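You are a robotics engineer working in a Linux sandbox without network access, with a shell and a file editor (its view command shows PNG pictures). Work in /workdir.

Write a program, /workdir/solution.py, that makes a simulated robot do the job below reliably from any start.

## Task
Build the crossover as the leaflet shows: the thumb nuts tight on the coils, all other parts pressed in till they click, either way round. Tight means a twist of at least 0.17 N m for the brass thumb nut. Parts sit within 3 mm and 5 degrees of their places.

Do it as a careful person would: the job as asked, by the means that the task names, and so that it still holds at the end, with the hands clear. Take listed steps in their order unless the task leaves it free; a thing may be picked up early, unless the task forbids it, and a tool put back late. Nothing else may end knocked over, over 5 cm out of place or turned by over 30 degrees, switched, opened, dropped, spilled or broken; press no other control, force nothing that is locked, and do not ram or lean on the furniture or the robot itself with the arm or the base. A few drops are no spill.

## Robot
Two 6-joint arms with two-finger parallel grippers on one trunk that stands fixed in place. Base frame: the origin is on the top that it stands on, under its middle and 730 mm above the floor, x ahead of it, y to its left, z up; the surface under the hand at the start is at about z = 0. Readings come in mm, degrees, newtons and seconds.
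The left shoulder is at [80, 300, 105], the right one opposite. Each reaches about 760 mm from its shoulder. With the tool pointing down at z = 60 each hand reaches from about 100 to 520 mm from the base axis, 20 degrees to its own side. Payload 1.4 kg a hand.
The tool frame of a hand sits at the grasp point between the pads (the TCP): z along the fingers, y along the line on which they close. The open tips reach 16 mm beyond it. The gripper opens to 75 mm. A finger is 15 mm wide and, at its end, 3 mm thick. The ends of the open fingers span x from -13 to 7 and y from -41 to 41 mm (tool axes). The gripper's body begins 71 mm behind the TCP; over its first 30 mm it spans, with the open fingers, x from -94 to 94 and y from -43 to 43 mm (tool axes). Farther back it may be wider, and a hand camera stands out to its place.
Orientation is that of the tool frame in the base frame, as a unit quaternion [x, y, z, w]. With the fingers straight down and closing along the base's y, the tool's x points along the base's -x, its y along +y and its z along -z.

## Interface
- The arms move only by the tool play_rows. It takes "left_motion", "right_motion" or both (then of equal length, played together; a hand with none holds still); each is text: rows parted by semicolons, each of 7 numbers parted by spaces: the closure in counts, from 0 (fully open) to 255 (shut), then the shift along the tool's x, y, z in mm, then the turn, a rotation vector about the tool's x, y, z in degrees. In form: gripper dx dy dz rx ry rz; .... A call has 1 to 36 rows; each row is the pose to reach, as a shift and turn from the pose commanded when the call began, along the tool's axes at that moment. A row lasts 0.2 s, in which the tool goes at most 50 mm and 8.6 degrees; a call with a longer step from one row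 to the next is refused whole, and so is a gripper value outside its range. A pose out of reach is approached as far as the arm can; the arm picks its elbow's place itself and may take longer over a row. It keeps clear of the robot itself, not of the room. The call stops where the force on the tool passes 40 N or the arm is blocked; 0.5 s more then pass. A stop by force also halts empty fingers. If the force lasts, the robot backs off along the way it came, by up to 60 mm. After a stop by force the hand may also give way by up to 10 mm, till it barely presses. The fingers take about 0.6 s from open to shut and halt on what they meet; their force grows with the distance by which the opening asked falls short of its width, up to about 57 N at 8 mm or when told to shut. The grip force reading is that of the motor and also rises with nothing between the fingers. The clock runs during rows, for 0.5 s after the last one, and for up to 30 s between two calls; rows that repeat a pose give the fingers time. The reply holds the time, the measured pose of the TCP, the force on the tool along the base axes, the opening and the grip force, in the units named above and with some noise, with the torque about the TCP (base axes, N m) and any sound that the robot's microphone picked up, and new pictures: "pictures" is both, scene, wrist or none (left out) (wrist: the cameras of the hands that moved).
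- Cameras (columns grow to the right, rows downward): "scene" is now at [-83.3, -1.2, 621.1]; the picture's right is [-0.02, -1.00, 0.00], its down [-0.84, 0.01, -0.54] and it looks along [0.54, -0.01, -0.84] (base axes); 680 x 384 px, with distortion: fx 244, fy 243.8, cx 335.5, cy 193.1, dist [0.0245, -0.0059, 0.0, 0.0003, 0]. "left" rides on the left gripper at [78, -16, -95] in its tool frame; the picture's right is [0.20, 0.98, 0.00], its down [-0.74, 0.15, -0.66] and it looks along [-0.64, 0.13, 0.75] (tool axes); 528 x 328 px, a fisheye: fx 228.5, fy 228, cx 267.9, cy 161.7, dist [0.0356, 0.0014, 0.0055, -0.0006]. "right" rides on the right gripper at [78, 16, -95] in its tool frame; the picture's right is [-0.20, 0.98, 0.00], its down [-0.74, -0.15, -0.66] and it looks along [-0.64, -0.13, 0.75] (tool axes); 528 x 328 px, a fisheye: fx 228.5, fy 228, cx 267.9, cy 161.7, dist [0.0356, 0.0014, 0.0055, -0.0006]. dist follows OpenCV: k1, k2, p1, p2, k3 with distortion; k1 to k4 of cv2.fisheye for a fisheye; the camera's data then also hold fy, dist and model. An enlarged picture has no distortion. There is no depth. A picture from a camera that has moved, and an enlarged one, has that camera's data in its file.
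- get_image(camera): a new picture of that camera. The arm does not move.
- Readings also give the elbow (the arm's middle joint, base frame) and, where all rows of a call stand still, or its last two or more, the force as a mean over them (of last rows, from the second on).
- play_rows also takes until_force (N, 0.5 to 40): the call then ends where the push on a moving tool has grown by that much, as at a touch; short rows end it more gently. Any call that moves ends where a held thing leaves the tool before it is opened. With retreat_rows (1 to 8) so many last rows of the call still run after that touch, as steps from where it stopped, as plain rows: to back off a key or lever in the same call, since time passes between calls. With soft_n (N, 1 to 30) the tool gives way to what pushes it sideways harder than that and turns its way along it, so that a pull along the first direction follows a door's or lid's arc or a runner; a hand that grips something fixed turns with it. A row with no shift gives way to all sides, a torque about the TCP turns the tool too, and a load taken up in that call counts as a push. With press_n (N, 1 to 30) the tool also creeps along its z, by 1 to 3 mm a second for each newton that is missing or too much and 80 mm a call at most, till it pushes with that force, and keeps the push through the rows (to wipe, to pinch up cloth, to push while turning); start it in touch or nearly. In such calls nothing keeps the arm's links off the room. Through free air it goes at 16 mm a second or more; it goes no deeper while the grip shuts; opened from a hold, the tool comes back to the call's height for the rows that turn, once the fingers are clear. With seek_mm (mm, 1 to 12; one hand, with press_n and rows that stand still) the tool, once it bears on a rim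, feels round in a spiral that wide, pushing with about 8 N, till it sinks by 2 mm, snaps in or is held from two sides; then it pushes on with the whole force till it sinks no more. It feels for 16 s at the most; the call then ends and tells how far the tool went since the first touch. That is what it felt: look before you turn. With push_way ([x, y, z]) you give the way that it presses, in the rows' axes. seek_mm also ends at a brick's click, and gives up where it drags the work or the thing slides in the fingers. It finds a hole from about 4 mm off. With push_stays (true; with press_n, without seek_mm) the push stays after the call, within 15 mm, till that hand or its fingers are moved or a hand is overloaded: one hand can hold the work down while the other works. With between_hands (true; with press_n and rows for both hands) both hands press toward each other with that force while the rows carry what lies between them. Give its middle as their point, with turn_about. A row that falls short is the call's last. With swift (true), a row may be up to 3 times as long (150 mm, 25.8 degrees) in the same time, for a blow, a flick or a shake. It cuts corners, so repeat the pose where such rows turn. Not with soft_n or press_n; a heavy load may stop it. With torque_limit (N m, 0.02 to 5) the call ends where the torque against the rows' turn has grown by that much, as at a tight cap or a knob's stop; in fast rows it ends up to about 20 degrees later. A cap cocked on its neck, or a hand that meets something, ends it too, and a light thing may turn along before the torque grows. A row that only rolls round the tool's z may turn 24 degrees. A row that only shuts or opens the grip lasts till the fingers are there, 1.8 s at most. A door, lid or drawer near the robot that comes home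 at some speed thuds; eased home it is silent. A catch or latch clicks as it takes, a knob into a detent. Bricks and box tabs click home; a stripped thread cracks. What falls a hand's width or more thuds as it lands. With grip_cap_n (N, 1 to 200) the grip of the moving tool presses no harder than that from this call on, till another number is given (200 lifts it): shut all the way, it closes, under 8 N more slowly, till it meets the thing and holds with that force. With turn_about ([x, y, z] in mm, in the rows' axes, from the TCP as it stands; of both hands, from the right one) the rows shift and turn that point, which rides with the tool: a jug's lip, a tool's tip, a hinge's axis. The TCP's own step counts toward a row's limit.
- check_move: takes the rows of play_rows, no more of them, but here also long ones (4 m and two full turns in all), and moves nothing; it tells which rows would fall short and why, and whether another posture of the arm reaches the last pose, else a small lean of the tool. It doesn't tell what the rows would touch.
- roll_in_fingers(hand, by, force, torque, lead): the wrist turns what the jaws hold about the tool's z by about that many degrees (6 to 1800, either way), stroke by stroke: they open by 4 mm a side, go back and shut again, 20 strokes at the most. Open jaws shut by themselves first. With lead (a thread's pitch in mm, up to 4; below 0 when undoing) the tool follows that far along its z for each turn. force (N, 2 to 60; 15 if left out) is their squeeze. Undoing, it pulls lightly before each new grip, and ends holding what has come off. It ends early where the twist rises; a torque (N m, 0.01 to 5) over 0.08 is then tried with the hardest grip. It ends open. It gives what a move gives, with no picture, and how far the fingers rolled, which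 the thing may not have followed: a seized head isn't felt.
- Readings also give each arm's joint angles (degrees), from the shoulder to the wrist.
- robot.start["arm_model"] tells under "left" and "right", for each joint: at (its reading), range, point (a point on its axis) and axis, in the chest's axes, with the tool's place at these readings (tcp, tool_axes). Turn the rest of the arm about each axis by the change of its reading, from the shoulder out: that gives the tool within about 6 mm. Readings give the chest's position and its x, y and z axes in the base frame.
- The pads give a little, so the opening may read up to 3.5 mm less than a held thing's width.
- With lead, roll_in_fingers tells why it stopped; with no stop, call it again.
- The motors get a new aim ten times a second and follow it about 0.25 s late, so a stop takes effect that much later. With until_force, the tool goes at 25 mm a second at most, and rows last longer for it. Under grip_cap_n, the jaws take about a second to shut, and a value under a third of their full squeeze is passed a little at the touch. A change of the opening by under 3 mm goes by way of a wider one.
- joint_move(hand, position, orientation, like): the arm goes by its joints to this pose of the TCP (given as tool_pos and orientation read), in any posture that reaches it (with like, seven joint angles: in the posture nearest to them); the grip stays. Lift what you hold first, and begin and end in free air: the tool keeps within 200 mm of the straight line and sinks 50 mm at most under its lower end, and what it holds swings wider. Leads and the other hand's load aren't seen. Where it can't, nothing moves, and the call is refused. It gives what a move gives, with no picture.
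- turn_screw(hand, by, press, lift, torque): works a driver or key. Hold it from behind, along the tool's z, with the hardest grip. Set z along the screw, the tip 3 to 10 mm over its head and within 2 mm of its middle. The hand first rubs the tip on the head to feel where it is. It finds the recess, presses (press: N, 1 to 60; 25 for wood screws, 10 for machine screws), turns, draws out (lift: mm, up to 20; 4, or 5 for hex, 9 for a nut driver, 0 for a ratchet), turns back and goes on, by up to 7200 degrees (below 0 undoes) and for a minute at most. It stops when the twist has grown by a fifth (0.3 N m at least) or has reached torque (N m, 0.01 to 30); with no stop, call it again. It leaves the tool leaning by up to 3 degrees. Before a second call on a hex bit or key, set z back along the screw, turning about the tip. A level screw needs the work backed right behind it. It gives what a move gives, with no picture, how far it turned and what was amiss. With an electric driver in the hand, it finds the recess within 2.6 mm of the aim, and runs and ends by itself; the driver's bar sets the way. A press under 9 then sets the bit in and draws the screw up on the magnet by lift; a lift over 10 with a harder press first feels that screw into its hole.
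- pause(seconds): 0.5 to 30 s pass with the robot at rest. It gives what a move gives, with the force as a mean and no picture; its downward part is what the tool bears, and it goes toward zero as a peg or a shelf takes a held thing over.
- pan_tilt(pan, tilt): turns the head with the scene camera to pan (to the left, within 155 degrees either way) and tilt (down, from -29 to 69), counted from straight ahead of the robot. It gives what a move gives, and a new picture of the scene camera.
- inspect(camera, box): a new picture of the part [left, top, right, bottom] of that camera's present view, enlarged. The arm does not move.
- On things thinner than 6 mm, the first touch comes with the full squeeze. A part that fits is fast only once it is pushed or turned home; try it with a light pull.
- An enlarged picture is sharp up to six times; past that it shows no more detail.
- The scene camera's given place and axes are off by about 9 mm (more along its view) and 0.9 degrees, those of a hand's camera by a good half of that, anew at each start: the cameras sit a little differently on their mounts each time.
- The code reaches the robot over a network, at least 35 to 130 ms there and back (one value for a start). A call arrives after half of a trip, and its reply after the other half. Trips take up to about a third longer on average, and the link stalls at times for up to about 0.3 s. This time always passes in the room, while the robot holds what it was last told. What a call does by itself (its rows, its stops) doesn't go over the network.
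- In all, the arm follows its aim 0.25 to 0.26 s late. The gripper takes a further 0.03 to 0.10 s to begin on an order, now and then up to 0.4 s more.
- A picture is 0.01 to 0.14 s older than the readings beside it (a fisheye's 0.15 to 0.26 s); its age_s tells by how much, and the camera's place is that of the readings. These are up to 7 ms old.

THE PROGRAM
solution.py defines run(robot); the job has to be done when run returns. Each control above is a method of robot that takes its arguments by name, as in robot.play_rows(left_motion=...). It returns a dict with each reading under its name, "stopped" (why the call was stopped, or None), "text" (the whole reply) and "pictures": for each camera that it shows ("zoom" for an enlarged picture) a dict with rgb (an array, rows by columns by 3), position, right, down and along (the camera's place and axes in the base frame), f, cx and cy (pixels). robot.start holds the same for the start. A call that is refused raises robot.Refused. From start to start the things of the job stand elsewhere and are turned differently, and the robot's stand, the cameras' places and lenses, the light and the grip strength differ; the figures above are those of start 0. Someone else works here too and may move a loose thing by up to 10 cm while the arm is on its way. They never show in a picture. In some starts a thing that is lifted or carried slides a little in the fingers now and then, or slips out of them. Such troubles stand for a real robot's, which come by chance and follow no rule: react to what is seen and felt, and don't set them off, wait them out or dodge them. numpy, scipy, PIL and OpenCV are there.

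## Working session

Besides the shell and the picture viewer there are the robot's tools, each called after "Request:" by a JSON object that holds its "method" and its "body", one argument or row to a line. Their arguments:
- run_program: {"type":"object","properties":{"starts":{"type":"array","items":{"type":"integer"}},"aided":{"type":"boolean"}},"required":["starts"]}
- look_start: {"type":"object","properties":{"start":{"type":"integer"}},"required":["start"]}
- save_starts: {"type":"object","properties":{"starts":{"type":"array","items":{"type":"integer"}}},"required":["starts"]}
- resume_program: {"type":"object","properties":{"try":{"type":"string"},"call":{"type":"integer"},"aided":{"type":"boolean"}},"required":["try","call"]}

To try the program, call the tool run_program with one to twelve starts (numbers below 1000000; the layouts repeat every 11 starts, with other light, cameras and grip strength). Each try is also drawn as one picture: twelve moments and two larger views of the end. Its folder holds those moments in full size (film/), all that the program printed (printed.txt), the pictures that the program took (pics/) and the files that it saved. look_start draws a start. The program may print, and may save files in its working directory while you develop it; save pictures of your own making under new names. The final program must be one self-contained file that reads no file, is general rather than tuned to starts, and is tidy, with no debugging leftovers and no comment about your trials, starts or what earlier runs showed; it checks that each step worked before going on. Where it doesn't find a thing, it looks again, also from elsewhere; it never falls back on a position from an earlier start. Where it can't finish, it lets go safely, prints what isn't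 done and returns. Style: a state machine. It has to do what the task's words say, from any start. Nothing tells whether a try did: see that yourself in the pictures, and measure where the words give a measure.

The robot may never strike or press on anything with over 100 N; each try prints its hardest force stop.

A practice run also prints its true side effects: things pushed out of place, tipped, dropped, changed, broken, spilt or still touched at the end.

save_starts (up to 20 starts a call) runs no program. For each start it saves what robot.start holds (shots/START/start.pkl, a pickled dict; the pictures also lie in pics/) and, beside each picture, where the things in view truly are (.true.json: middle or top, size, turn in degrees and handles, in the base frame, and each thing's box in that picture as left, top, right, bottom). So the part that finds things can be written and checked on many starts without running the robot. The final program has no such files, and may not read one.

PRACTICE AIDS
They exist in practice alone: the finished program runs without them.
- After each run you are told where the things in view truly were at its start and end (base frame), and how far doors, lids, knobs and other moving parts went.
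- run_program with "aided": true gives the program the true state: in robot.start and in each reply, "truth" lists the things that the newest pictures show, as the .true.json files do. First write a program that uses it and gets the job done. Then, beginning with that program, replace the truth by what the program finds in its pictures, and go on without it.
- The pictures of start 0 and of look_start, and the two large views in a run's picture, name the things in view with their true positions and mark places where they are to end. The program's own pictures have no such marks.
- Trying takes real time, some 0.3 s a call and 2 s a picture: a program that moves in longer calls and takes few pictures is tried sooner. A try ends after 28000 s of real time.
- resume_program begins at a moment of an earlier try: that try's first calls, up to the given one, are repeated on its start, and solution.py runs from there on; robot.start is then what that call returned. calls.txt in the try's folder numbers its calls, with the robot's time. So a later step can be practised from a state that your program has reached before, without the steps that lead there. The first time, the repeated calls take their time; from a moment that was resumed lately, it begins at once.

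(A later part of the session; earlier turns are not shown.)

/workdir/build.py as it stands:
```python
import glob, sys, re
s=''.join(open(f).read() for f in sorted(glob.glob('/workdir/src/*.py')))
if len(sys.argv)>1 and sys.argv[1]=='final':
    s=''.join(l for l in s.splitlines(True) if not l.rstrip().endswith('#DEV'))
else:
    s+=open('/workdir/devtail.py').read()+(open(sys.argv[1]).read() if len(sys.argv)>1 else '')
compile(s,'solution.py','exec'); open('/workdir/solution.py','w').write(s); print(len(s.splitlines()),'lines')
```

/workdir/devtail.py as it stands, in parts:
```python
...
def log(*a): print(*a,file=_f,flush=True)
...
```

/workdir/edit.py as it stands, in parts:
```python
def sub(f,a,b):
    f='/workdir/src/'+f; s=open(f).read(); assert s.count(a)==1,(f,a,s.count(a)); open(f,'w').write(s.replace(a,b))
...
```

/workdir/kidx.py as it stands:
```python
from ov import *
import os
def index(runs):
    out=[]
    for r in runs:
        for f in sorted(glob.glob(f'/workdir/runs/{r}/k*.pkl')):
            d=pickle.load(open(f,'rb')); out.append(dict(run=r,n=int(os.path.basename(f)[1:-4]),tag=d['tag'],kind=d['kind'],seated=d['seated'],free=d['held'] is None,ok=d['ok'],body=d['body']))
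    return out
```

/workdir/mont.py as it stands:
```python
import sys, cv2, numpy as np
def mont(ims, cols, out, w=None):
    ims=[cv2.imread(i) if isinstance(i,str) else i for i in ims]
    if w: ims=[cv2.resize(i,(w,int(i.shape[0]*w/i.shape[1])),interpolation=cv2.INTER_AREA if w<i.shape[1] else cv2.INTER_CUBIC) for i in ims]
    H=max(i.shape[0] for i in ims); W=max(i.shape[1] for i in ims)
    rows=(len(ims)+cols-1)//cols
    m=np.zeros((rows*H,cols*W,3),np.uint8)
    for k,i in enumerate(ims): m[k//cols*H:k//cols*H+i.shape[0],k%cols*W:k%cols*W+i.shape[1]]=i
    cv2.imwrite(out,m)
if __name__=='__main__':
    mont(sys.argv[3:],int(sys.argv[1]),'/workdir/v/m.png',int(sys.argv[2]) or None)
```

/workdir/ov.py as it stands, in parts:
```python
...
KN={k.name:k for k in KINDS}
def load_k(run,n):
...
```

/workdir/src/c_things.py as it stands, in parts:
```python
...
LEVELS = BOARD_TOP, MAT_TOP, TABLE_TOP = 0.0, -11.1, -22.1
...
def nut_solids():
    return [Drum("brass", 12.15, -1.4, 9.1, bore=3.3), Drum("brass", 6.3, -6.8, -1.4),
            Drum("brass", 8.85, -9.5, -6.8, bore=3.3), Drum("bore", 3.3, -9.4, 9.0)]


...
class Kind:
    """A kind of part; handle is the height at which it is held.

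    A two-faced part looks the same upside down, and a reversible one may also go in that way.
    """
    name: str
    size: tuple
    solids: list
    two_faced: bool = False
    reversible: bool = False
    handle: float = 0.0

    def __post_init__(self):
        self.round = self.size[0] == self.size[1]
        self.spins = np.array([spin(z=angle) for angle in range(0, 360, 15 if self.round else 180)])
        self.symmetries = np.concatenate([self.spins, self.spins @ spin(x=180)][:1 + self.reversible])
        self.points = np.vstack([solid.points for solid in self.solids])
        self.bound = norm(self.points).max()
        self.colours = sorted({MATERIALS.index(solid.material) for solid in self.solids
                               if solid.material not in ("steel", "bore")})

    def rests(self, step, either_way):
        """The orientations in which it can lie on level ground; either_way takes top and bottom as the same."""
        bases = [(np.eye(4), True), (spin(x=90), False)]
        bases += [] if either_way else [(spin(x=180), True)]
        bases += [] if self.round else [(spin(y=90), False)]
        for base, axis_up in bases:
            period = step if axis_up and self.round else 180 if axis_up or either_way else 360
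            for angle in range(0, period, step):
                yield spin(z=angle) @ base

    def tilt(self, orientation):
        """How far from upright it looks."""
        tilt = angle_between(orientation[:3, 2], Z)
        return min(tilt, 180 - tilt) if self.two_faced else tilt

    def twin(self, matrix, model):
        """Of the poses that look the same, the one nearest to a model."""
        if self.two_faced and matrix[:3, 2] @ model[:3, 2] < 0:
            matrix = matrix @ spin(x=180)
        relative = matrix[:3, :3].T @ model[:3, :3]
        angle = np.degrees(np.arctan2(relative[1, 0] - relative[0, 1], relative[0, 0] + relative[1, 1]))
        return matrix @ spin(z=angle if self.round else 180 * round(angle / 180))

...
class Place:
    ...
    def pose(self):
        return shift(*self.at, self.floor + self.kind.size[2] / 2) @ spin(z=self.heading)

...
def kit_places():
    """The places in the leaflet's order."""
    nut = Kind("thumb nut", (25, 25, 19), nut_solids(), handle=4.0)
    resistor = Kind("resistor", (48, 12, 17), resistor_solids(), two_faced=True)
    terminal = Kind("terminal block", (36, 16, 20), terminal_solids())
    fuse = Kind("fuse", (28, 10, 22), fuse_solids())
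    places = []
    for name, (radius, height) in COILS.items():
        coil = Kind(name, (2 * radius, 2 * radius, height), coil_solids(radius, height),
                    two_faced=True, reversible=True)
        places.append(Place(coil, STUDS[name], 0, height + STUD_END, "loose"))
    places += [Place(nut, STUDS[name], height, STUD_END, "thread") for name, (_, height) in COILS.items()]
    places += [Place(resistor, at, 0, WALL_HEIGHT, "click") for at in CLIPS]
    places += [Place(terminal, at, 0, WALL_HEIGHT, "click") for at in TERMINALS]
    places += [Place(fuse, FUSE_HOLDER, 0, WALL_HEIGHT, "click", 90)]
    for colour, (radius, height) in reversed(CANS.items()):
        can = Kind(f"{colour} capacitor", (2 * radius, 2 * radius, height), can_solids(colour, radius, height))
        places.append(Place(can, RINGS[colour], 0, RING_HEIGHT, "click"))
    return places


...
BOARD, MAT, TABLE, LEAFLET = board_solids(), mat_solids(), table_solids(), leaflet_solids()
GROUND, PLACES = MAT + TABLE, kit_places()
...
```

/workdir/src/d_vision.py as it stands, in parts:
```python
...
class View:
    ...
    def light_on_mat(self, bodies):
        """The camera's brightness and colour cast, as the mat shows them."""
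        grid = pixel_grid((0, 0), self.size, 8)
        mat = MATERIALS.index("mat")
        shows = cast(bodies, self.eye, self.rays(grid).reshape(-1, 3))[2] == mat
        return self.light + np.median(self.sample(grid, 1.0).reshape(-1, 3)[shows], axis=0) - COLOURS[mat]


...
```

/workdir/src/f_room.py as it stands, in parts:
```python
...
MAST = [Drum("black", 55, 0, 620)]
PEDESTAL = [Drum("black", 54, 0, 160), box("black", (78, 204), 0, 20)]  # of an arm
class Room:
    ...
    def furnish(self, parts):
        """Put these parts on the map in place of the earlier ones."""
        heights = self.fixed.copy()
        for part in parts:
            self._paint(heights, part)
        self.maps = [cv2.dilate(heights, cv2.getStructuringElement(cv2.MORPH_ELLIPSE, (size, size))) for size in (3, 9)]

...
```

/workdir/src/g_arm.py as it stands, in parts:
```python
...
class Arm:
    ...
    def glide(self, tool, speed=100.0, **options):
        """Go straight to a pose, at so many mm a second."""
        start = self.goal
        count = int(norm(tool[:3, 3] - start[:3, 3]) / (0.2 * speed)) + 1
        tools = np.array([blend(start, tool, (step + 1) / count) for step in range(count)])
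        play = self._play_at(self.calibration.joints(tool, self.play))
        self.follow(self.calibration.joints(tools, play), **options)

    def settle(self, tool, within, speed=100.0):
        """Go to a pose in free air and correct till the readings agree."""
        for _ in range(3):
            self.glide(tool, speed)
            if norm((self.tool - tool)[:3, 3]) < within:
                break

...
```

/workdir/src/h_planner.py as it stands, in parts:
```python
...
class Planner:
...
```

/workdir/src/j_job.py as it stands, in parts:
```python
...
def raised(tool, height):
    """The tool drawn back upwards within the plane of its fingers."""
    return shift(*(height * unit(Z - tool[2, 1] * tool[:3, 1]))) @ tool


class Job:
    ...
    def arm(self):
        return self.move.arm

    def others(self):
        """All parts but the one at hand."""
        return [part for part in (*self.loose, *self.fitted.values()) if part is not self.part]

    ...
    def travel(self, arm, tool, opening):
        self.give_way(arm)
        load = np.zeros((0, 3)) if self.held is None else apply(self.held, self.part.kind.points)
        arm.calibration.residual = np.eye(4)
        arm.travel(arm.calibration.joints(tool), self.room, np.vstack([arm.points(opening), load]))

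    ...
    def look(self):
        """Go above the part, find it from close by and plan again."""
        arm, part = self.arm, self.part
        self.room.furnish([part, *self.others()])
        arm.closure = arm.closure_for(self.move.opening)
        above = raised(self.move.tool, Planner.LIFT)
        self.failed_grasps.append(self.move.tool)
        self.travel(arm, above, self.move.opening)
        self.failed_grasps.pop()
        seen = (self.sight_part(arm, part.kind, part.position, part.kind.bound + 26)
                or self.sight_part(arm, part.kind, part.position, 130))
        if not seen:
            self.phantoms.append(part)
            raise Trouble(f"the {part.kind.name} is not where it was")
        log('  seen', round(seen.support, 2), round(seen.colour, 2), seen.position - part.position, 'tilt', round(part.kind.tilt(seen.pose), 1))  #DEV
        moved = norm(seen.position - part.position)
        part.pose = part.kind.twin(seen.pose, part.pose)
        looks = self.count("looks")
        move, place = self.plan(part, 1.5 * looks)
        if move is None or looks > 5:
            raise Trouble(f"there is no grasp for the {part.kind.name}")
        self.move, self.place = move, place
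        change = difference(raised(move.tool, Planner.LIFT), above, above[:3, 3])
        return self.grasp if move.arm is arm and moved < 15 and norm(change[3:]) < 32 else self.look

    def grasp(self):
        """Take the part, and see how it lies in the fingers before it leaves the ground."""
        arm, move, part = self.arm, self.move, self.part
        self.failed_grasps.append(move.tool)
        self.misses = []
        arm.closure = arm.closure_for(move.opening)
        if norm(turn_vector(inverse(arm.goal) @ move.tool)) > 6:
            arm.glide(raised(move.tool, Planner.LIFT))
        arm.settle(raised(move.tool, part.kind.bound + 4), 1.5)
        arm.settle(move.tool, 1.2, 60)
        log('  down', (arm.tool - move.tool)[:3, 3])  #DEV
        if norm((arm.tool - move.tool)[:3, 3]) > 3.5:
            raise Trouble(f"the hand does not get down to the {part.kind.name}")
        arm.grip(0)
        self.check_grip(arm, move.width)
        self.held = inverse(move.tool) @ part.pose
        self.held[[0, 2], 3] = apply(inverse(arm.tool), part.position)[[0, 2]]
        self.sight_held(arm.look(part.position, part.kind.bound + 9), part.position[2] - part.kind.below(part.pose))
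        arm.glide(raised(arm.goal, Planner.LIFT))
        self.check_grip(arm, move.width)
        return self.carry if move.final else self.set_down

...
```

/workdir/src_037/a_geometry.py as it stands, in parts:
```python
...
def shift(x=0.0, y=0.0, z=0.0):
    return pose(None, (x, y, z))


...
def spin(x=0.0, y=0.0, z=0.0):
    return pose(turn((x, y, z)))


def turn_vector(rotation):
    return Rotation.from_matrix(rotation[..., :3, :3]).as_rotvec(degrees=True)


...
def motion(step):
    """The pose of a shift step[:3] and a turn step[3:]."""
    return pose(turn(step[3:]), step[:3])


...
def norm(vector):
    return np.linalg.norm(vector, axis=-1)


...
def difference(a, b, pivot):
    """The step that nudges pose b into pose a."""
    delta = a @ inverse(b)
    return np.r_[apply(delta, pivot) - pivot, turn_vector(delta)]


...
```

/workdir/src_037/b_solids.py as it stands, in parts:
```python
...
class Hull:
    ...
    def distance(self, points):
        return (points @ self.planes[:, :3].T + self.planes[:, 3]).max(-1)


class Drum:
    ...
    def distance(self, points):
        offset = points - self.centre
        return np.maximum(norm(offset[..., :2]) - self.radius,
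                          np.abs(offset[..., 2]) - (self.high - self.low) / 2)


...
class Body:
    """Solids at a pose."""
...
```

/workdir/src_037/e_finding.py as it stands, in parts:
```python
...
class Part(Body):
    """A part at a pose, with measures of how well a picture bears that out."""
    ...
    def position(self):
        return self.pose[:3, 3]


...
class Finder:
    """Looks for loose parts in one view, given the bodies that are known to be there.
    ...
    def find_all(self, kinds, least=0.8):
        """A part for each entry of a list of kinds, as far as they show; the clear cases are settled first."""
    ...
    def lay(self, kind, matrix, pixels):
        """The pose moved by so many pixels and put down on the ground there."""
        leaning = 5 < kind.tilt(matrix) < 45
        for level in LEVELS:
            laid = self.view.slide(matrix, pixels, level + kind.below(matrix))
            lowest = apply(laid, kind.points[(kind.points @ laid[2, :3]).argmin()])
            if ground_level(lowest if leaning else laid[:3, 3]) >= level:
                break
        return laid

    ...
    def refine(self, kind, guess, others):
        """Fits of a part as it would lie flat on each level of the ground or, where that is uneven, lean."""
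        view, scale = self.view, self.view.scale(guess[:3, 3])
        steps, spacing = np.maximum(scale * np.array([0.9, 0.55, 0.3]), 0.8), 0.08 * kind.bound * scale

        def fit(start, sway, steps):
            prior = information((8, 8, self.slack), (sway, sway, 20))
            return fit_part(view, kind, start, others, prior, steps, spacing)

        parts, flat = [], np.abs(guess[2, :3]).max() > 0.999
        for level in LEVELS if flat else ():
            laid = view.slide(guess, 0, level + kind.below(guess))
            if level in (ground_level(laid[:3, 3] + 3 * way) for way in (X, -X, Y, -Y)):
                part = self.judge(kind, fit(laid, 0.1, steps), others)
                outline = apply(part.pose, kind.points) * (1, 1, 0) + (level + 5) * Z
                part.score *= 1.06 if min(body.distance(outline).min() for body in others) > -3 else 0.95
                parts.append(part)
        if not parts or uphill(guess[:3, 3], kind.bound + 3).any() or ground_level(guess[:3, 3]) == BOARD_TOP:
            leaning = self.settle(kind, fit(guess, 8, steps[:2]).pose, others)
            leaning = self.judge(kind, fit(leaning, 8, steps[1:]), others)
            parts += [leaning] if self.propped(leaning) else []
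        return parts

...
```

```bash
cd /workdir && ls -t *.py | head -40; cat lib2.py; cat devtail.py | head -60; cat edit.py
```

```text
solution.py
e6.py
e5.py
theel2.py
theel.py
e4.py
summ.py
tflip.py
e3.py
e2.py
e1.py
tself2.py
tself.py
t.py
cfg_map.py
ov.py
devtail.py
tdl.py
tplan.py
tdet2.py
rebuild.py
tmap.py
e8.py
cfg_tilt.py
tlook.py
e7.py
tdbg2.py
tdbg.py
tturn.py
tface.py
ta.py
tshow.py
tcol4.py
tcol3.py
tcol2.py
tcol.py
cfg_sv.py
crops.py
cfg.py
edit.py
from lib import *
for _f in sorted(glob.glob('/workdir/src/[b-z]_*.py')): exec(compile(open(_f).read(),_f,'exec'))
from mont import mont
def draw(view,body,others=(),sp=3,im=None,col=(255,0,255),z=1):
    if im is None: im=cv2.resize(np.ascontiguousarray(view.rgb[:,:,::-1]),None,fx=z,fy=z,interpolation=cv2.INTER_CUBIC)
    e=visible_edges(view,body,list(others),sp)
    for p,c in zip(e.pixels,~e.sure):
        q=(p+.5)*z-.5; im[int(round(q[1])),int(round(q[0]))]=(255,255,0) if c else col
    return im


# ---- development only ----
import os, pickle, time, traceback
np.set_printoptions(precision=2, suppress=True, linewidth=220)
_f=open('log.txt','w'); _T=[]; _S=dict(n=0,t=0.0,t0=time.time(),calls=0,truth={})
START=int(os.getcwd().split('start')[-1]) if 'start' in os.getcwd() else -1
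def log(*a): print(*a,file=_f,flush=True)
def clock(job): return f"t={_S['t']:.0f} real={time.time()-_S['t0']:.0f} call={_S['calls']}"
def track(arm,reply):
    _T.append(dict(hand=arm.hand,t=reply['time_s'],cmd=arm.kinematics.solve(arm.command),q=arm.joints,aim=arm.aim,sag=arm.sag,force=reply[arm.hand+'_ft_force'],moment=arm.moment,w=arm.opening,state=_S.get('state'),call=_S['calls'],tool=arm.tool,goal=arm.goal))
    odd={k:v for k,v in reply.items() if (k in('stopped','heard') and v) or 'reach' in k or 'short' in k}
    if odd: log('    !',odd)
    if VERBOSE: log('     mv',arm.hand,'err',(arm.tool-arm.goal)[:3,3],'dq',arm.joints-arm.aim,'F',reply[arm.hand+'_ft_force'],'w',arm.opening)
def keep(tag,view,body,others,ok):
    _S['n']+=1; im=np.ascontiguousarray(view.rgb[:,:,::-1]).copy()
    pickle.dump(dict(tag=tag,call=_S['calls'],f=view.f,middle=view.middle,pose=view.pose,body=body and body.pose,ok=ok,others=[(getattr(getattr(o,'kind',None),'name',len(o.solids)),o.pose) for o in others],**_S['info']()),open(f"k{_S['n']:03d}.pkl",'wb'))
    cv2.imwrite(f"k{_S['n']:03d}_raw.png",im)
    _f.seek(_f.tell()-1); log('  #%d'%_S['n'])
def seated(job):
    if SEATED and job.held is not None:
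        _S['seated']=True; h=job.held; r=job.arm.calibration.residual
        try: job.sight_place()
        except Trouble as e: log(e)
        log('  SEATED',job.part.kind.name,'held error',(job.arm.tool@h-job.arm.tool@job.held)[:3,3],'off',(job.arm.tool@job.held-job.move.target)[:2,3]); job.held=h; job.arm.calibration.residual=r; _S['seated']=False
class Spy:
    def __init__(s,robot): s._r=robot; s.start=robot.start; s.Refused=robot.Refused
    def __getattr__(s,name):
        def call(**k):
            r=getattr(s._r,name)(**k); _S['calls']+=1; _S['t']=r.get('time_s',_S['t'])
            if r.get('truth'): _S['truth']=r['truth']
            return r
        return call
def run(robot):
    job=Job(Spy(robot))
    _S['info']=lambda: dict(kind=job.part and job.part.kind.name,held=job.held,arms=[(a.hand,a.calibration.mount,a.opening,a.parked) for a in job.arms],target=job.move and job.move.target,rest=job.place and job.rest(),seated=_S.get('seated'),truth=_S['truth'],parts=[(p.kind.name,p.pose) for p in job.others()])
    try:
        setup(job); job.run()
    except Exception:
        log(traceback.format_exc()); raise
    finally:
        log('END',clock(job)); pickle.dump(_T,open('track.pkl','wb')); pickle.dump([(a.hand,a.calibration.samples,a.calibration.values,a.calibration.base,a.calibration.mount) for a in job.arms],open('calib.pkl','wb'))
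VERBOSE=False; SEATED=False
def setup(job): pass
def only(job,names):
    """work on these places alone, but know all parts"""
    keepers=[p for i,p in enumerate(PLACES) if i in names]; fa=Finder.find_all
    Job.todo=property(lambda s:[p for p in keepers if p not in s.fitted])
    Finder.find_all=lambda s,kinds,least=0.8: fa(s,[p.kind for p in PLACES if p not in job.fitted],least)
def sub(f,a,b):
    f='/workdir/src/'+f; s=open(f).read(); assert s.count(a)==1,(f,a,s.count(a)); open(f,'w').write(s.replace(a,b))
def between(f,a,b,new):
    f='/workdir/src/'+f; s=open(f).read(); assert s.count(a)==1,(a,s.count(a)); i=s.index(a); j=s.index(b,i); open(f,'w').write(s[:i]+new+s[j:])
```

```bash
cd /workdir && cat tdet2.py; echo ------; cat tlook.py; echo -----; grep -n "rests(\|levelled(" src/*.py
```

```text
from ov import *
import pal, time, os, multiprocessing as mp
TR={K%11:d['truth'] for K,d in pal.M.items()}
CASES=[(os.path.basename(r),n) for r in sorted(glob.glob('/workdir/runs/029_*')) for n in (1,2)]+[(os.path.basename(r),1) for r in sorted(glob.glob('/workdir/runs/025_*'))]+[('mos',K) for K in pal.M]
ALL=[]; _r=Finder.recognise
def rec(s,k,sp):
    p=_r(s,k,sp); ALL.append(p); return p
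Finder.recognise=rec
def scene(run,n):
    v,k,t=scene0(run,n); v.light=v.light_on_mat(k); return v,k,t
def scene0(run,n):
    if run=='mos':
        d=pal.M[n]; return View(d['pic'],d['pose']),[Body(BOARD,np.eye(4)),Body(GROUND,np.eye(4)),Body(LEAFLET,d['leaflet'])],TR[n%11]
    d=load_k(run,n); L=[l for l in open(f'/workdir/runs/{run}/log.txt') if 'leaflet' in l][0]; st=np.array(L[L.index('[')+1:L.index(']')].split(),float)
    return d['view'],[*d['fixed'],Body(LEAFLET,motion(st))],TR[int(run.split('start')[1])%11]
def one(c):
    ALL.clear(); v,known,truth=scene(*c); t0=time.time(); F=Finder(v,known,np.zeros(3),0.1,lambda p:2.0*any(Body(s,shift(-357,-65,-22.1)@shift(x,y)).distance(p.position)<15 for s,x,y in ((MAST,0,0),(PEDESTAL,60,300),(PEDESTAL,60,-300)))); parts=F.find_all([p.kind for p in PLACES]); out=[]
    T=[(t,*pal.true_pose(t)) for t in truth if 'tilt' in t and 'board' not in t['name']]
    fp=[p for p in ALL if p and all(norm(p.position-P[:3,3])>15 or k is not p.kind for t,k,P in T)]; fp=sorted(fp,key=lambda p:-p.quality)[:2]
    out.append(f"{c[0][-8:]}/{c[1]} {time.time()-t0:.0f}s n={len(parts)} tried {len(ALL)} minq {min(p.quality for p in parts):.2f} false "+' '.join(f'{p.kind.name[:7]}@{p.position[0]:.0f},{p.position[1]:.0f}:{p.support:.2f}/{p.colour:.2f}'+'!!'*(p in parts) for p in fp))
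    for t,k,P in T:
        p=min([p for p in parts if p.kind is k],key=lambda p:norm(p.position-P[:3,3]),default=None)
        if p is None or norm(p.position-P[:3,3])>15:
            q=_r(F,k,P[:3,3]); s=F.spots(k); dd=norm((s-P[:3,3])[:,:2]) if len(s) else np.array([999])
            out.append(f"    MISSED {k.name} {P[:3,3].round()} rank {dd.argmin()} d {dd.min():.0f} "+(f'{q.support:.2f}/{q.colour:.2f} e {norm(q.position-P[:3,3]):.0f}' if q else '')); continue
        tilt=angle_between(p.pose[:3,2],Z); tt=t['tilt']
        if k.name=='resistor': tilt,tt=min(tilt,180-tilt),min(tt,180-tt)
        e=p.position-P[:3,3]; dy=0 if k.round or 45<t['tilt']<135 else wrap(np.degrees(np.arctan2(p.pose[1,0],p.pose[0,0])-np.arctan2(P[1,0],P[0,0])),180)
        if norm(e)>7 or abs(tilt-tt)>15 or abs(dy)>8 or p.quality<.9: out.append(f"      {k.name} {P[:3,3].round()} e {norm(e):.0f} tilt {tt}/{tilt:.0f} dy {dy:.0f} {p.support:.2f}/{p.colour:.2f}")
    return '\n'.join(out)
if __name__=='__main__':
    cs=[c for c in CASES if len(sys.argv)<2 or any(a in f'{c[0]}/{c[1]}' for a in sys.argv[1:])]
    with mp.Pool(2) as P:
        for o in P.imap(one,cs): print(o,flush=True)
------
from kidx import *
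import multiprocessing as mp
RUNS=[r for r in sorted(os.listdir('runs')) if r[:3] in sys.argv[1:]]
def one(i):
    d=load_k(i['run'],i['n']); v=d['view']; k=KN[i['kind']]; b=i['body']; pt=b[:3,3]
    v.light=LIGHT[i['run'],d['arm'][0]]
    sc=[*d['fixed'],*[Part(KN[n],p) for n,p in d['parts']],Body(finger_solids(d['arm'][2])+PALM,d['tool'])]
    t=time.time(); F=Finder(v,sc,pt,1.5); sp=F.spots(k); f=F.best(k,[pt+(3,-2,1),*sp[norm((sp-pt)[:,:2])<k.bound+26][:2]],0.3)
    if not f: return f"{i['run']} {i['n']} {k.name} NONE"
    p=f[0]; e=norm(pt-p.position); dt=abs(k.tilt(b)-k.tilt(p.pose))
    if e>2 or dt>3 or p.quality<1.0: return f"{i['run']} {i['n']} {k.name[:8]} {p.position.round(1)} old {(pt-p.position).round(1)} tilt {k.tilt(b):.0f}/{k.tilt(p.pose):.0f} q {p.support:.2f}/{p.colour:.2f} {time.time()-t:.1f}s"
I=index(RUNS); LIGHT={}
for r in RUNS:
    L={}
    for i in [i for i in I if i['run']==r and i['tag']=='board' and i['kind'] is None][:14]:
        d=load_k(r,i['n']); L.setdefault(d['arm'][0],[]).append(d['view'].light_on_mat([*d['fixed'],*d['P'],Body(finger_solids(d['arm'][2])+PALM,d['tool'])]))
    for h in L: LIGHT[r,h]=np.median(L[h],0)
C=[i for i in I if i['tag']=='look' and i['body'] is not None and i['kind']]
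print(len(C))
with mp.Pool(2) as P:
    for o in P.imap(one,C):
        if o: print(o,flush=True)
-----
src/c_things.py:158:    def rests(self, step, either_way):
src/c_things.py:185:    def levelled(self, matrix, ground):
src/e_finding.py:143:        rests = list(kind.rests(20, kind.two_faced))
src/h_planner.py:118:                     for spot in self.spots(kind, others)[:9] for rest in kind.rests(30, kind.reversible)]
src/j_job.py:384:        self.part.pose = self.part.kind.levelled(target, MAT_TOP)
src/j_job.py:685:        rests = pose(kind.levelled(lying, 0)[:3, :3]), lying, pose(align(arm.tool[:3, 2], -Z)) @ lying
```

```bash
cd /workdir && cat > e9.py <<'EOF'
from edit import *
sub('c_things.py','''    A two-faced part looks the same upside down, and a reversible one may also go in that way.
    """''','''    A two-faced part looks the same upside down, and a reversible one may also go in that way.
    On its side, a part with a narrow foot may slump on to that foot by so many degrees.
    """''')
sub('c_things.py','''    handle: float = 0.0

''','''    handle: float = 0.0
    slump: float = 0.0

''')
sub('c_things.py','''        bases += [] if self.round else [(spin(y=90), False)]
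''','''        bases += [] if self.round else [(spin(y=90), False)]
        bases += [(spin(x=90 - self.slump), False)] if self.slump else []
''')
sub('c_things.py','nut_solids(), handle=4.0)','nut_solids(), handle=4.0, slump=22.0)')
sub('e_finding.py','''        parts, flat = [], np.abs(guess[2, :3]).max() > 0.999
        for level in LEVELS if flat else ():''','''        parts = []
        for level in () if kind.leans(guess) else LEVELS:''')
sub('e_finding.py','''        leaning = 5 < kind.tilt(matrix) < 45
        for level''','''        for level''')
sub('e_finding.py','lowest if leaning else laid','lowest if kind.leans(matrix) else laid')
sub('c_things.py','''    def twin(self''','''    def leans(self, orientation):
        """Whether it neither stands upright nor lies on its side."""
        return 5 < self.tilt(orientation) < 45

    def twin(self''')
EOF
python e9.py; export OMP_NUM_THREADS=1; for n in 101 105 102 103 104 66 67; do echo == $n; python tdl.py 037_start210 $n | grep -v guess | sort -k9 | tail -12 | awk '{print}' | cut -c1-110 | sort -u | head -12; done
```

```text
== 101
    [-194.  167.  -17.   90.   -9.   -9.] tilt 90 244 0.44 0.75
    [-195.  167.  -11. -180.    0.   -0.] tilt 180 119 0.42 0.47
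    [-196.  166.  -10. -180.    0.   -0.] tilt 180 95 0.36 0.46
    [-196.  168.  -12.   73.   63.   63.] tilt 90 143 0.4 0.47
    [-197.  164.  -13.   67.  -12.  -18.] tilt 68 133 0.41 0.42
    [-199.  165.  -11.   42.   68.  103.] tilt 68 451 0.69 0.84
    [-199.  165.  -11.   42.   68.  103.] tilt 68 459 0.7 0.84
    [-199.  166.  -11.   40.  -70. -103.] tilt 68 152 0.43 0.42
    [-200.  166.  -10.   40.  -70. -104.] tilt 68 140 0.42 0.42
    [-203.  166.   -4.   28. -112. -111.] tilt 90 18 0.23 0.49
[(array([-199.,  165.,  -11.,   42.,   68.,  103.]), 67.85669791920984)]
== 105
    [-198.  161.  -14.   29.  -81. -120.] tilt 68 409 0.67 0.78
    [-198.  162.  -14.   29.  -81. -120.] tilt 68 405 0.67 0.77
    [-199.  162.  -13. -180.    0.   -0.] tilt 180 339 0.64 0.8
    [-199.  162.  -18.    0.   -0.    0.] tilt 0 363 0.64 0.8
    [-199.  164.   -7.   90.    1.    1.] tilt 90 336 0.57 0.8
    [-200.  163.   -7.   56.  -47.  -70.] tilt 68 309 0.57 0.66
    [-201.  162.   -8.   41.   69.  103.] tilt 68 611 0.78 0.82
    [-201.  162.   -8.   41.   69.  103.] tilt 68 616 0.8 0.82
    [-201.  165.   -1.   90.    1.    1.] tilt 90 335 0.55 0.77
[(array([-201.,  162.,   -8.,   41.,   69.,  103.]), 67.78936171186099)]
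== 102
    [-196.  166.  -19.   61.  -36.  -53.] tilt 68 315 0.56 0.72
    [-196.  167.  -15.   68.   -0.   -0.] tilt 68 400 0.64 0.76
    [-196.  167.  -15.   68.   -0.   -0.] tilt 68 404 0.64 0.76
    [-196.  167.  -15. -180.   -0.   -0.] tilt 180 263 0.51 0.74
    [-196.  167.  -15. -180.   -0.   -0.] tilt 180 266 0.51 0.73
    [-196.  167.  -17.   40.  -70. -104.] tilt 68 324 0.55 0.73
    [-196.  167.  -19.   30.  -80. -119.] tilt 68 367 0.63 0.77
    [-199.  165.   -6.   41.   69.  103.] tilt 68 521 0.71 0.8
    [-199.  165.   -7.   41.   69.  103.] tilt 68 505 0.7 0.8
    [-199.  166.  -11.    0.  101.  149.] tilt 68 243 0.47 0.64
[(array([-199.,  165.,   -6.,   41.,   69.,  103.]), 67.87786638190968)]
== 103
    [-195.  166.  -16.  180.    0.    0.] tilt 180 189 0.45 0.58
    [-195.  167.  -16.  180.   -0.    0.] tilt 180 181 0.45 0.59
    [-197.  166.  -17.    6. -124. -124.] tilt 90 192 0.45 0.58
    [-197.  166.  -17.   90.    2.    2.] tilt 90 243 0.46 0.76
    [-198.  164.  -16.   40.  -70. -103.] tilt 68 271 0.53 0.56
    [-198.  165.  -14.    7. -124. -124.] tilt 90 178 0.45 0.55
    [-199.  163.  -12.   42.   68.  102.] tilt 68 527 0.8 0.92
    [-199.  163.  -12.   42.   68.  102.] tilt 68 534 0.81 0.92
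    [-199.  164.  -15.   40.  -70. -103.] tilt 68 261 0.53 0.54
    [-200.  162.  -11.   68.   -0.   -0.] tilt 68 133 0.41 0.42
[(array([-199.,  163.,  -12.,   42.,   68.,  102.]), 67.99482195914699)]
== 104
    [-195.  166.  -17.   30.  -81. -119.] tilt 68 407 0.65 0.81
    [-195.  166.  -17.   30.  -81. -119.] tilt 68 409 0.66 0.81
    [-196.  166.  -14. -180.   -0.   -0.] tilt 180 333 0.6 0.77
    [-196.  166.  -14. -180.   -0.   -0.] tilt 180 334 0.6 0.77
    [-196.  166.  -15.    0.   -0.   -0.] tilt 0 298 0.53 0.71
    [-196.  166.  -15.    0.   -0.   -0.] tilt 0 330 0.59 0.72
    [-196.  167.  -14.   68.   -0.   -0.] tilt 68 477 0.69 0.81
    [-196.  167.  -14.   68.   -0.   -0.] tilt 68 478 0.7 0.81
    [-198.  165.   -7.   41.   69.  103.] tilt 68 545 0.72 0.82
    [-198.  165.   -7.   41.   69.  103.] tilt 68 547 0.72 0.82
[(array([-198.,  165.,   -7.,   41.,   69.,  103.]), 67.79952110380113)]
== 66
    [-151.  174.   -2.   79.  -51.  -51.] tilt 90 470 0.64 0.7
    [-152.  173.   -1.   61.  -36.  -53.] tilt 68 461 0.64 0.69
    [-154.  172.   -3.   29.   80.  119.] tilt 68 474 0.62 0.75
    [-155.  171.    1.   84.  -56.  -51.] tilt 97 472 0.66 0.65
    [-155.  173.   -1.   68.    1.    1.] tilt 68 666 0.73 0.72
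    [-156.  173.   -0.   68.    1.    1.] tilt 68 678 0.74 0.72
    [-157.  172.    0.   62.    7.    5.] tilt 63 814 0.87 0.79
    [-157.  172.    0.   62.    8.    5.] tilt 62 823 0.89 0.78
    [-162.  170.    4.   81.   43.   44.] tilt 89 577 0.68 0.75
    [-162.  171.    4.   82.   43.   43.] tilt 90 587 0.67 0.74
    [-162.  171.    4.   82.   43.   43.] tilt 90 593 0.69 0.74
    [-162.  171.    4.   83.   43.   43.] tilt 90 564 0.68 0.74
== 67
    [-155.  171.  -11. -180.    0.   -0.] tilt 180 350 0.57 0.74
    [-157.  174.   -3.  156.   -0.   -6.] tilt 155 366 0.59 0.72
    [-158.  171.   -8.  -29.   30.    0.] tilt 42 368 0.62 0.7
    [-158.  172.    1.   65.  -76.  -76.] tilt 90 352 0.52 0.75
    [-158.  172.   -1.   64.  -76.  -76.] tilt 90 362 0.53 0.76
    [-158.  172.   -3.   61.  -67.  -78.] tilt 82 487 0.69 0.77
    [-158.  172.   -3.   61.  -68.  -78.] tilt 82 483 0.69 0.76
    [-158.  174.   -0.   68.    1.    1.] tilt 68 525 0.65 0.79
    [-158.  174.   -1.   68.    1.    1.] tilt 68 540 0.68 0.78
    [-159.  174.    1.   62.    8.    5.] tilt 62 741 0.88 0.83
    [-159.  174.    1.   62.    8.    5.] tilt 62 761 0.89 0.83
    [-161.  173.   -1.   63.   78.   79.] tilt 90 360 0.56 0.72
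```

```bash
cd /workdir && cat > e10.py <<'EOF'
from edit import *
sub('j_job.py','''        change = difference(raised(move.tool, Planner.LIFT), above, above[:3, 3])
        return self.grasp if move.arm is arm and moved < 15 and norm(change[3:]) < 32 else self.look
''','''        alike = moved < 15 and norm(turn_vector(inverse(above) @ move.tool)) < 32
        confirmed = moved < 6 and looks > 2
        return self.grasp if move.arm is arm and (alike or confirmed) else self.look
''')
sub('j_job.py','''            arm.glide(raised(move.tool, Planner.LIFT))
        arm.settle(raised(move.tool, part.kind.bound + 4), 1.5)''','''            self.room.furnish([part, *self.others()])
            self.travel(arm, raised(move.tool, Planner.LIFT), move.opening)
            self.room.furnish(self.others())
        arm.settle(raised(move.tool, part.kind.bound + 4), 1.5)''')
EOF
python e10.py; cat src/f_room.py | sed -n 25,89p; export OMP_NUM_THREADS=1; sed -i "s/^C=\[i for i in I if i\['tag'\]=='look' and i\['body'\] is not None and i\['kind'\]\]/C=[i for i in I if i['tag']=='look' and i['body'] is not None and i['kind'] and os.environ.get('KIND','') in i['kind']]/" tlook.py; time KIND=nut python tlook.py 035 036 037
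```

```text
def lattice(low, high, spacing):
    """Points that fill a box, its corners included."""
    ticks = [np.linspace(a, b, int(np.ceil((b - a) / spacing)) + 1) for a, b in zip(low, high)]
    return np.stack(np.meshgrid(*ticks), -1).reshape(-1, len(low))


@functools.cache
def hand_points(opening, camera):
    """Points on the hand and along its camera's line of sight, in the tool's frame."""
    camera, fingers = np.array(camera), []
    for z in (TIP, 14.5, 10, 5, -1, -7, -13, -21, -31, -44, -58):
        back, front, thickness = (np.interp(-z, -FINGER_SECTIONS[:, 0], FINGER_SECTIONS[:, i]) for i in (1, 2, 3))
        outer = opening / 2 + 0.036 * (TIP - z) + thickness
        fingers.append(lattice((back, opening / 2, z), (front, outer, z), 6.5 - 0.16 * z))
    fingers = np.vstack(fingers)
    return np.vstack([fingers, fingers * (1, -1, 1),
                      lattice((-94, -43, -71), (5, 43, -71), 15), lattice((-94, -43, -101), (5, 43, -101), 45),
                      lattice((-80, -35, -220), (-10, 35, -140), 80),
                      lattice(camera + (-12, -16, -26), camera + (22, 16, 8), 17),
                      np.linspace(camera, camera / 5, 10)])


FURNITURE = [box("wood", (600, 300), TABLE_TOP, 113, (-198, 534)),  # a workbench and a case beside the table
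             box("black", (400, 300), TABLE_TOP, 112, (332, -596))]
MAST = [Drum("black", 55, 0, 620)]
PEDESTAL = [Drum("black", 54, 0, 160), box("black", (78, 204), 0, 20)]  # of an arm


class Room:
    """A height map of all that the hands must keep clear of."""

    CELL = 2.0
    LOW, HIGH = np.array([-480, -660]), np.array([420, 620])

    def __init__(self, fixed):
        self.fixed = np.full(((self.HIGH - self.LOW) / self.CELL).astype(int), TABLE_TOP, np.float32)
        for body in fixed:
            self._paint(self.fixed, body)
        self.furnish([])

    def _paint(self, heights, body):
        for solid in body.solids:
            cells = (apply(body.pose, solid.points)[:, :2] - self.LOW) // self.CELL
            cells = np.clip(cells, 0, np.array(heights.shape) - 1)
            cells = lattice(cells.min(0), cells.max(0), 1).round().astype(int)
            points = np.c_[self.LOW + self.CELL * (cells + 0.5), np.zeros(len(cells))]
            eye = points.mean(0) + 5e4 * Z
            rays = unit(points - eye)
            depth = cast([Body([solid], body.pose)], eye, rays)[0]
            heights[tuple(cells.T)] = np.maximum(heights[tuple(cells.T)], eye[2] + depth * rays[:, 2])

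    def furnish(self, parts):
        """Put these parts on the map in place of the earlier ones."""
        heights = self.fixed.copy()
        for part in parts:
            self._paint(heights, part)
        self.maps = [cv2.dilate(heights, cv2.getStructuringElement(cv2.MORPH_ELLIPSE, (size, size))) for size in (3, 9)]

    def clearance(self, poses, points):
        """Least height of a body's points over the map at each pose, with a narrow and a wide berth sideways."""
        to_cells = np.diag([1 / self.CELL, 1 / self.CELL, 1, 1]) @ shift(*-self.LOW)
        points = np.c_[points, np.ones(len(points))].T.astype(np.float32)
        x, y, z = (to_cells @ poses)[:, :3].swapaxes(0, 1).astype(np.float32) @ points
        cells = x.astype(np.int32) * self.fixed.shape[1] + y.astype(np.int32)
        return np.array([(z - heights.take(cells, mode="clip")).min(-1) for heights in self.maps])
76
035_start200 95 thumb nu [-119.8 -221.9    1. ] old [ 0.7 -3.2 -1.2] tilt 90/68 q 0.91/0.94 1.2s
035_start200 96 thumb nu [-120.2 -221.5    1.2] old [ 0.5 -3.7 -3.2] tilt 90/68 q 0.87/0.91 1.3s
036_start205 87 thumb nu [-124.6  109.3    0.9] old [1.  3.1 0.5] tilt 90/68 q 0.92/0.94 1.5s
037_start206 68 thumb nu [-176.6  -25.1  -11.8] old [-0.4 -0.2  0.2] tilt 0/8 q 0.73/0.98 3.2s
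037_start210 67 thumb nu [-159.2  173.5    1. ] old [-0.  -0.4  1.2] tilt 90/62 q 0.89/0.83 3.2s
037_start210 84 thumb nu [174.6 366.9  -9.4] old [ 0.4  0.4 -0.5] tilt 8/8 q 0.72/0.46 2.3s
037_start210 101 thumb nu [-198.9  165.1  -11.2] old [ 4.8  2.3 -5.3] tilt 90/68 q 0.70/0.84 1.8s
037_start210 102 thumb nu [-198.7  165.    -6.4] old [ 0.7  0.6 -1.1] tilt 90/68 q 0.71/0.80 1.7s
037_start210 103 thumb nu [-199.4  162.8  -10.5] old [ 3.   1.8 -7.7] tilt 90/68 q 0.81/0.93 1.6s
037_start210 104 thumb nu [-198.1  165.1   -6.9] old [0.4 0.5 2.3] tilt 90/68 q 0.73/0.82 1.7s
037_start210 105 thumb nu [-200.7  162.3   -8.1] old [  2.   -0.1 -10.2] tilt 0/68 q 0.81/0.82 1.6s
real	1m37.245s
user	2m51.909s
sys	0m1.992s
```

```bash
cd /workdir && export OMP_NUM_THREADS=1; cat > tdet3.py <<'EOF'
from kidx import *
import multiprocessing as mp
def one(c):
    run,n=c; d=load_k(run,n); L=[l for l in open(f'/workdir/runs/{run}/log.txt') if 'leaflet' in l][0]; st=np.array(L[L.index('[')+1:L.index(']')].split(),float)
    v=d['view']; known=[*d['fixed'],Body(LEAFLET,motion(st))]; v.light=v.light_on_mat(known)
    parts=[Part(KN[k],p) for k,p in d['parts']]
    fit=[p for p in parts if any(norm(p.position-q.pose[:3,3])<1e-3 for q in PLACES)]
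    todo=[q.kind for q in PLACES if not any(norm(p.position-q.pose[:3,3])<1e-3 for p in fit)]
    if not any('nut' in k.name for k in todo): return None
    F=Finder(v,known+fit,np.zeros(3),0.1,lambda p:2.0*any(Body(s,shift(-357,-65,-22.1)@shift(x,y)).distance(p.position)<15 for s,x,y in ((MAST,0,0),(PEDESTAL,60,300),(PEDESTAL,60,-300))))
    f=F.find_all(todo)
    fmt=lambda P:' '.join(f'{p.position.round().astype(int)}t{p.kind.tilt(p.pose):.0f}'+(f'q{p.quality:.2f}' if p.quality else '') for p in sorted(P,key=lambda p:p.position[1]) if 'nut' in p.kind.name)
    return f"{run} {n} {len(f)}/{len(todo)}\n   old {fmt([p for p in parts if p not in fit])}\n   new {fmt(f)}"
RUNS=[r for r in sorted(os.listdir('runs')) if r[:3] in sys.argv[1:]]
C=[(i['run'],i['n']) for i in index(RUNS) if i['tag']=='scene']
with mp.Pool(2) as P:
    for o in P.imap(one,C):
        if o: print(o,flush=True)
EOF
time python tdet3.py 035 036 037
```

```text
035_start200 1 15/15
   old [ 62 191  -2]t0 [ 58 242  -2]t0 [-116  361   -2]t0
   new [ 62 191  -2]t0q1.21 [ 58 242  -2]t0q1.17 [-116  361   -2]t0q1.06
035_start200 91 10/10
   old [ 72 -40   9]t180
   new [ 72 -40   9]t180q1.01
035_start201 1 15/15
   old [116 -24  -2]t0 [115  98  -2]t0 [147 205  -2]t0
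   new [116 -24  -2]t0q1.19 [115  98  -2]t0q1.18 [147 205  -2]t0q1.17
035_start202 1 15/15
   old [130 -43  -2]t0 [112 254  -2]t0 [-31 366  -2]t0
   new [130 -43  -2]t0q1.20 [112 254  -2]t0q1.18 [-31 366  -2]t0q1.08
035_start203 1 15/15
   old [-124  104   -2]t0 [-190  153  -13]t0 [-159  283   -2]t0
   new [-124  104   -2]t0q1.18 [-190  153  -13]t0q1.23 [-159  283   -2]t0q1.19
036_start204 1 15/15
   old [-115   10   -2]t0 [-202   22  -13]t0 [-43 320  -2]t0
   new [-115   10   -2]t0q1.19 [-202   22  -13]t0q1.22 [-43 320  -2]t0q1.22
036_start205 1 15/15
   old [-142   82   -2]t0 [210 257 -13]t180 [-135  272   -2]t0
   new [-142   82   -2]t0q1.23 [210 257 -13]t180q1.11 [-135  272   -2]t0q1.23
036_start205 83 10/10
   old [270 251 -13]t180
   new [270 251 -13]t180q1.17
036_start207 1 15/15
   old [-204   84  -13]t0 [ 33 278  -2]t0 [-23 304  -2]t0
   new [-204   84  -13]t0q1.25 [ 33 278  -2]t0q1.19 [-23 304  -2]t0q1.20
036_start208 1 15/15
   old [-155   55   -2]t0 [-136  189   -2]t0 [-50 235  -2]t0
   new [-155   55   -2]t0q1.21 [-136  189   -2]t0q1.24 [-50 235  -2]t0q1.21
036_start208 18 15/15
   old [-154   56   -2]t0 [-135  189   -2]t0 [-50 234  -2]t0
   new [-154   56   -2]t0q1.20 [-135  189   -2]t0q1.20 [-50 234  -2]t0q1.19
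036_start208 43 13/13
   old [-155   55   -2]t0 [-136  189   -2]t0 [-50 235  -2]t0
   new [-155   55   -2]t0q1.22 [-136  189   -2]t0q1.23 [-50 235  -2]t0q1.24
037_start206 1 15/15
   old [-177  -25  -11]t12 [-192   79  -13]t0 [ 82 359  -2]t0
   new [-177  -25  -11]t12q1.34 [-192   79  -13]t0q1.26 [ 82 359  -2]t0q1.26
037_start206 17 15/15
   old [-176  -25   -7]t27 [-192   79  -13]t0 [ 81 358  -2]t0
   new [-176  -25   -7]t27q1.28 [-192   79  -13]t0q1.22 [ 81 358  -2]t0q1.26
037_start206 43 13/13
   old [-177  -25  -11]t13 [-192   79  -13]t0 [ 82 359  -2]t0
   new [-178  -25   -6]t19q1.32 [-192   79  -13]t0q1.28 [ 82 359  -2]t0q1.22
037_start209 1 15/15
   old [-180  -40  -13]t0 [128  55  -2]t0 [-17 328  -2]t0
   new [-180  -40  -13]t0q1.16 [128  55  -2]t0q1.20 [-17 328  -2]t0q1.23
037_start210 1 14/15
   old [-119  106   -2]t0 [-163  186   -2]t0
   new [-119  106   -2]t0q1.22 [-163  186   -2]t0q1.26
037_start210 51 11/12
   old [-119  106   -2]t0 [-151  171    1]t90
   new [-119  106   -2]t0q1.20 [-154  172    1]t68q1.26
037_start210 69 11/11
   old [162 356  -1]t25
   new [-197  161  -10]t68q1.15 [162 356  -1]t25q0.80
037_start210 76 11/11
   old [-197  162  -10]t90 [166 359  -2]t0
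   new [-197  161  -10]t68q1.21 [166 359  -2]t0q0.82
037_start210 83 11/11
   old [-195  161  -10]t90 [156 352   2]t27
   new [-197  161  -10]t68q1.08 [156 352   2]t27q0.83
037_start210 109 10/10
   old [122  45  -2]t0
   new [122  45  -2]t0q1.25
037_start211 1 15/15
   old [ 62 191  -2]t0 [ 58 242  -2]t0 [-116  361   -2]t0
   new [ 62 191  -2]t0q1.23 [ 58 242  -2]t0q1.22 [-116  361   -2]t0q1.04
037_start212 1 15/15
   old [115 -24  -2]t0 [115  98  -2]t0 [148 205  -2]t0
   new [115 -24  -2]t0q1.23 [115  98  -2]t0q1.23 [148 205  -2]t0q1.21
037_start213 1 15/15
   old [130 -43  -2]t0 [111 252  -2]t0 [-32 364  -2]t0
   new [130 -43  -2]t0q1.18 [111 252  -2]t0q1.18 [-32 364  -2]t0q1.05
037_start214 1 15/15
   old [-124  104   -2]t0 [-190  154  -13]t0 [-158  283   -2]t0
   new [-124  104   -2]t0q1.20 [-190  154  -13]t0q1.23 [-158  283   -2]t0q1.25
037_start215 1 15/15
   old [-115   10   -2]t0 [-202   23  -13]t0 [-44 318  -2]t0
   new [-115   10   -2]t0q1.32 [-202   23  -13]t0q1.19 [-44 318  -2]t0q1.25
real	3m50.348s
user	7m18.447s
sys	0m6.108s
```

```bash
cd /workdir && python build.py cfg.py && rm -rf src_038 && cp -r src src_038
```

```text
2459 lines
```

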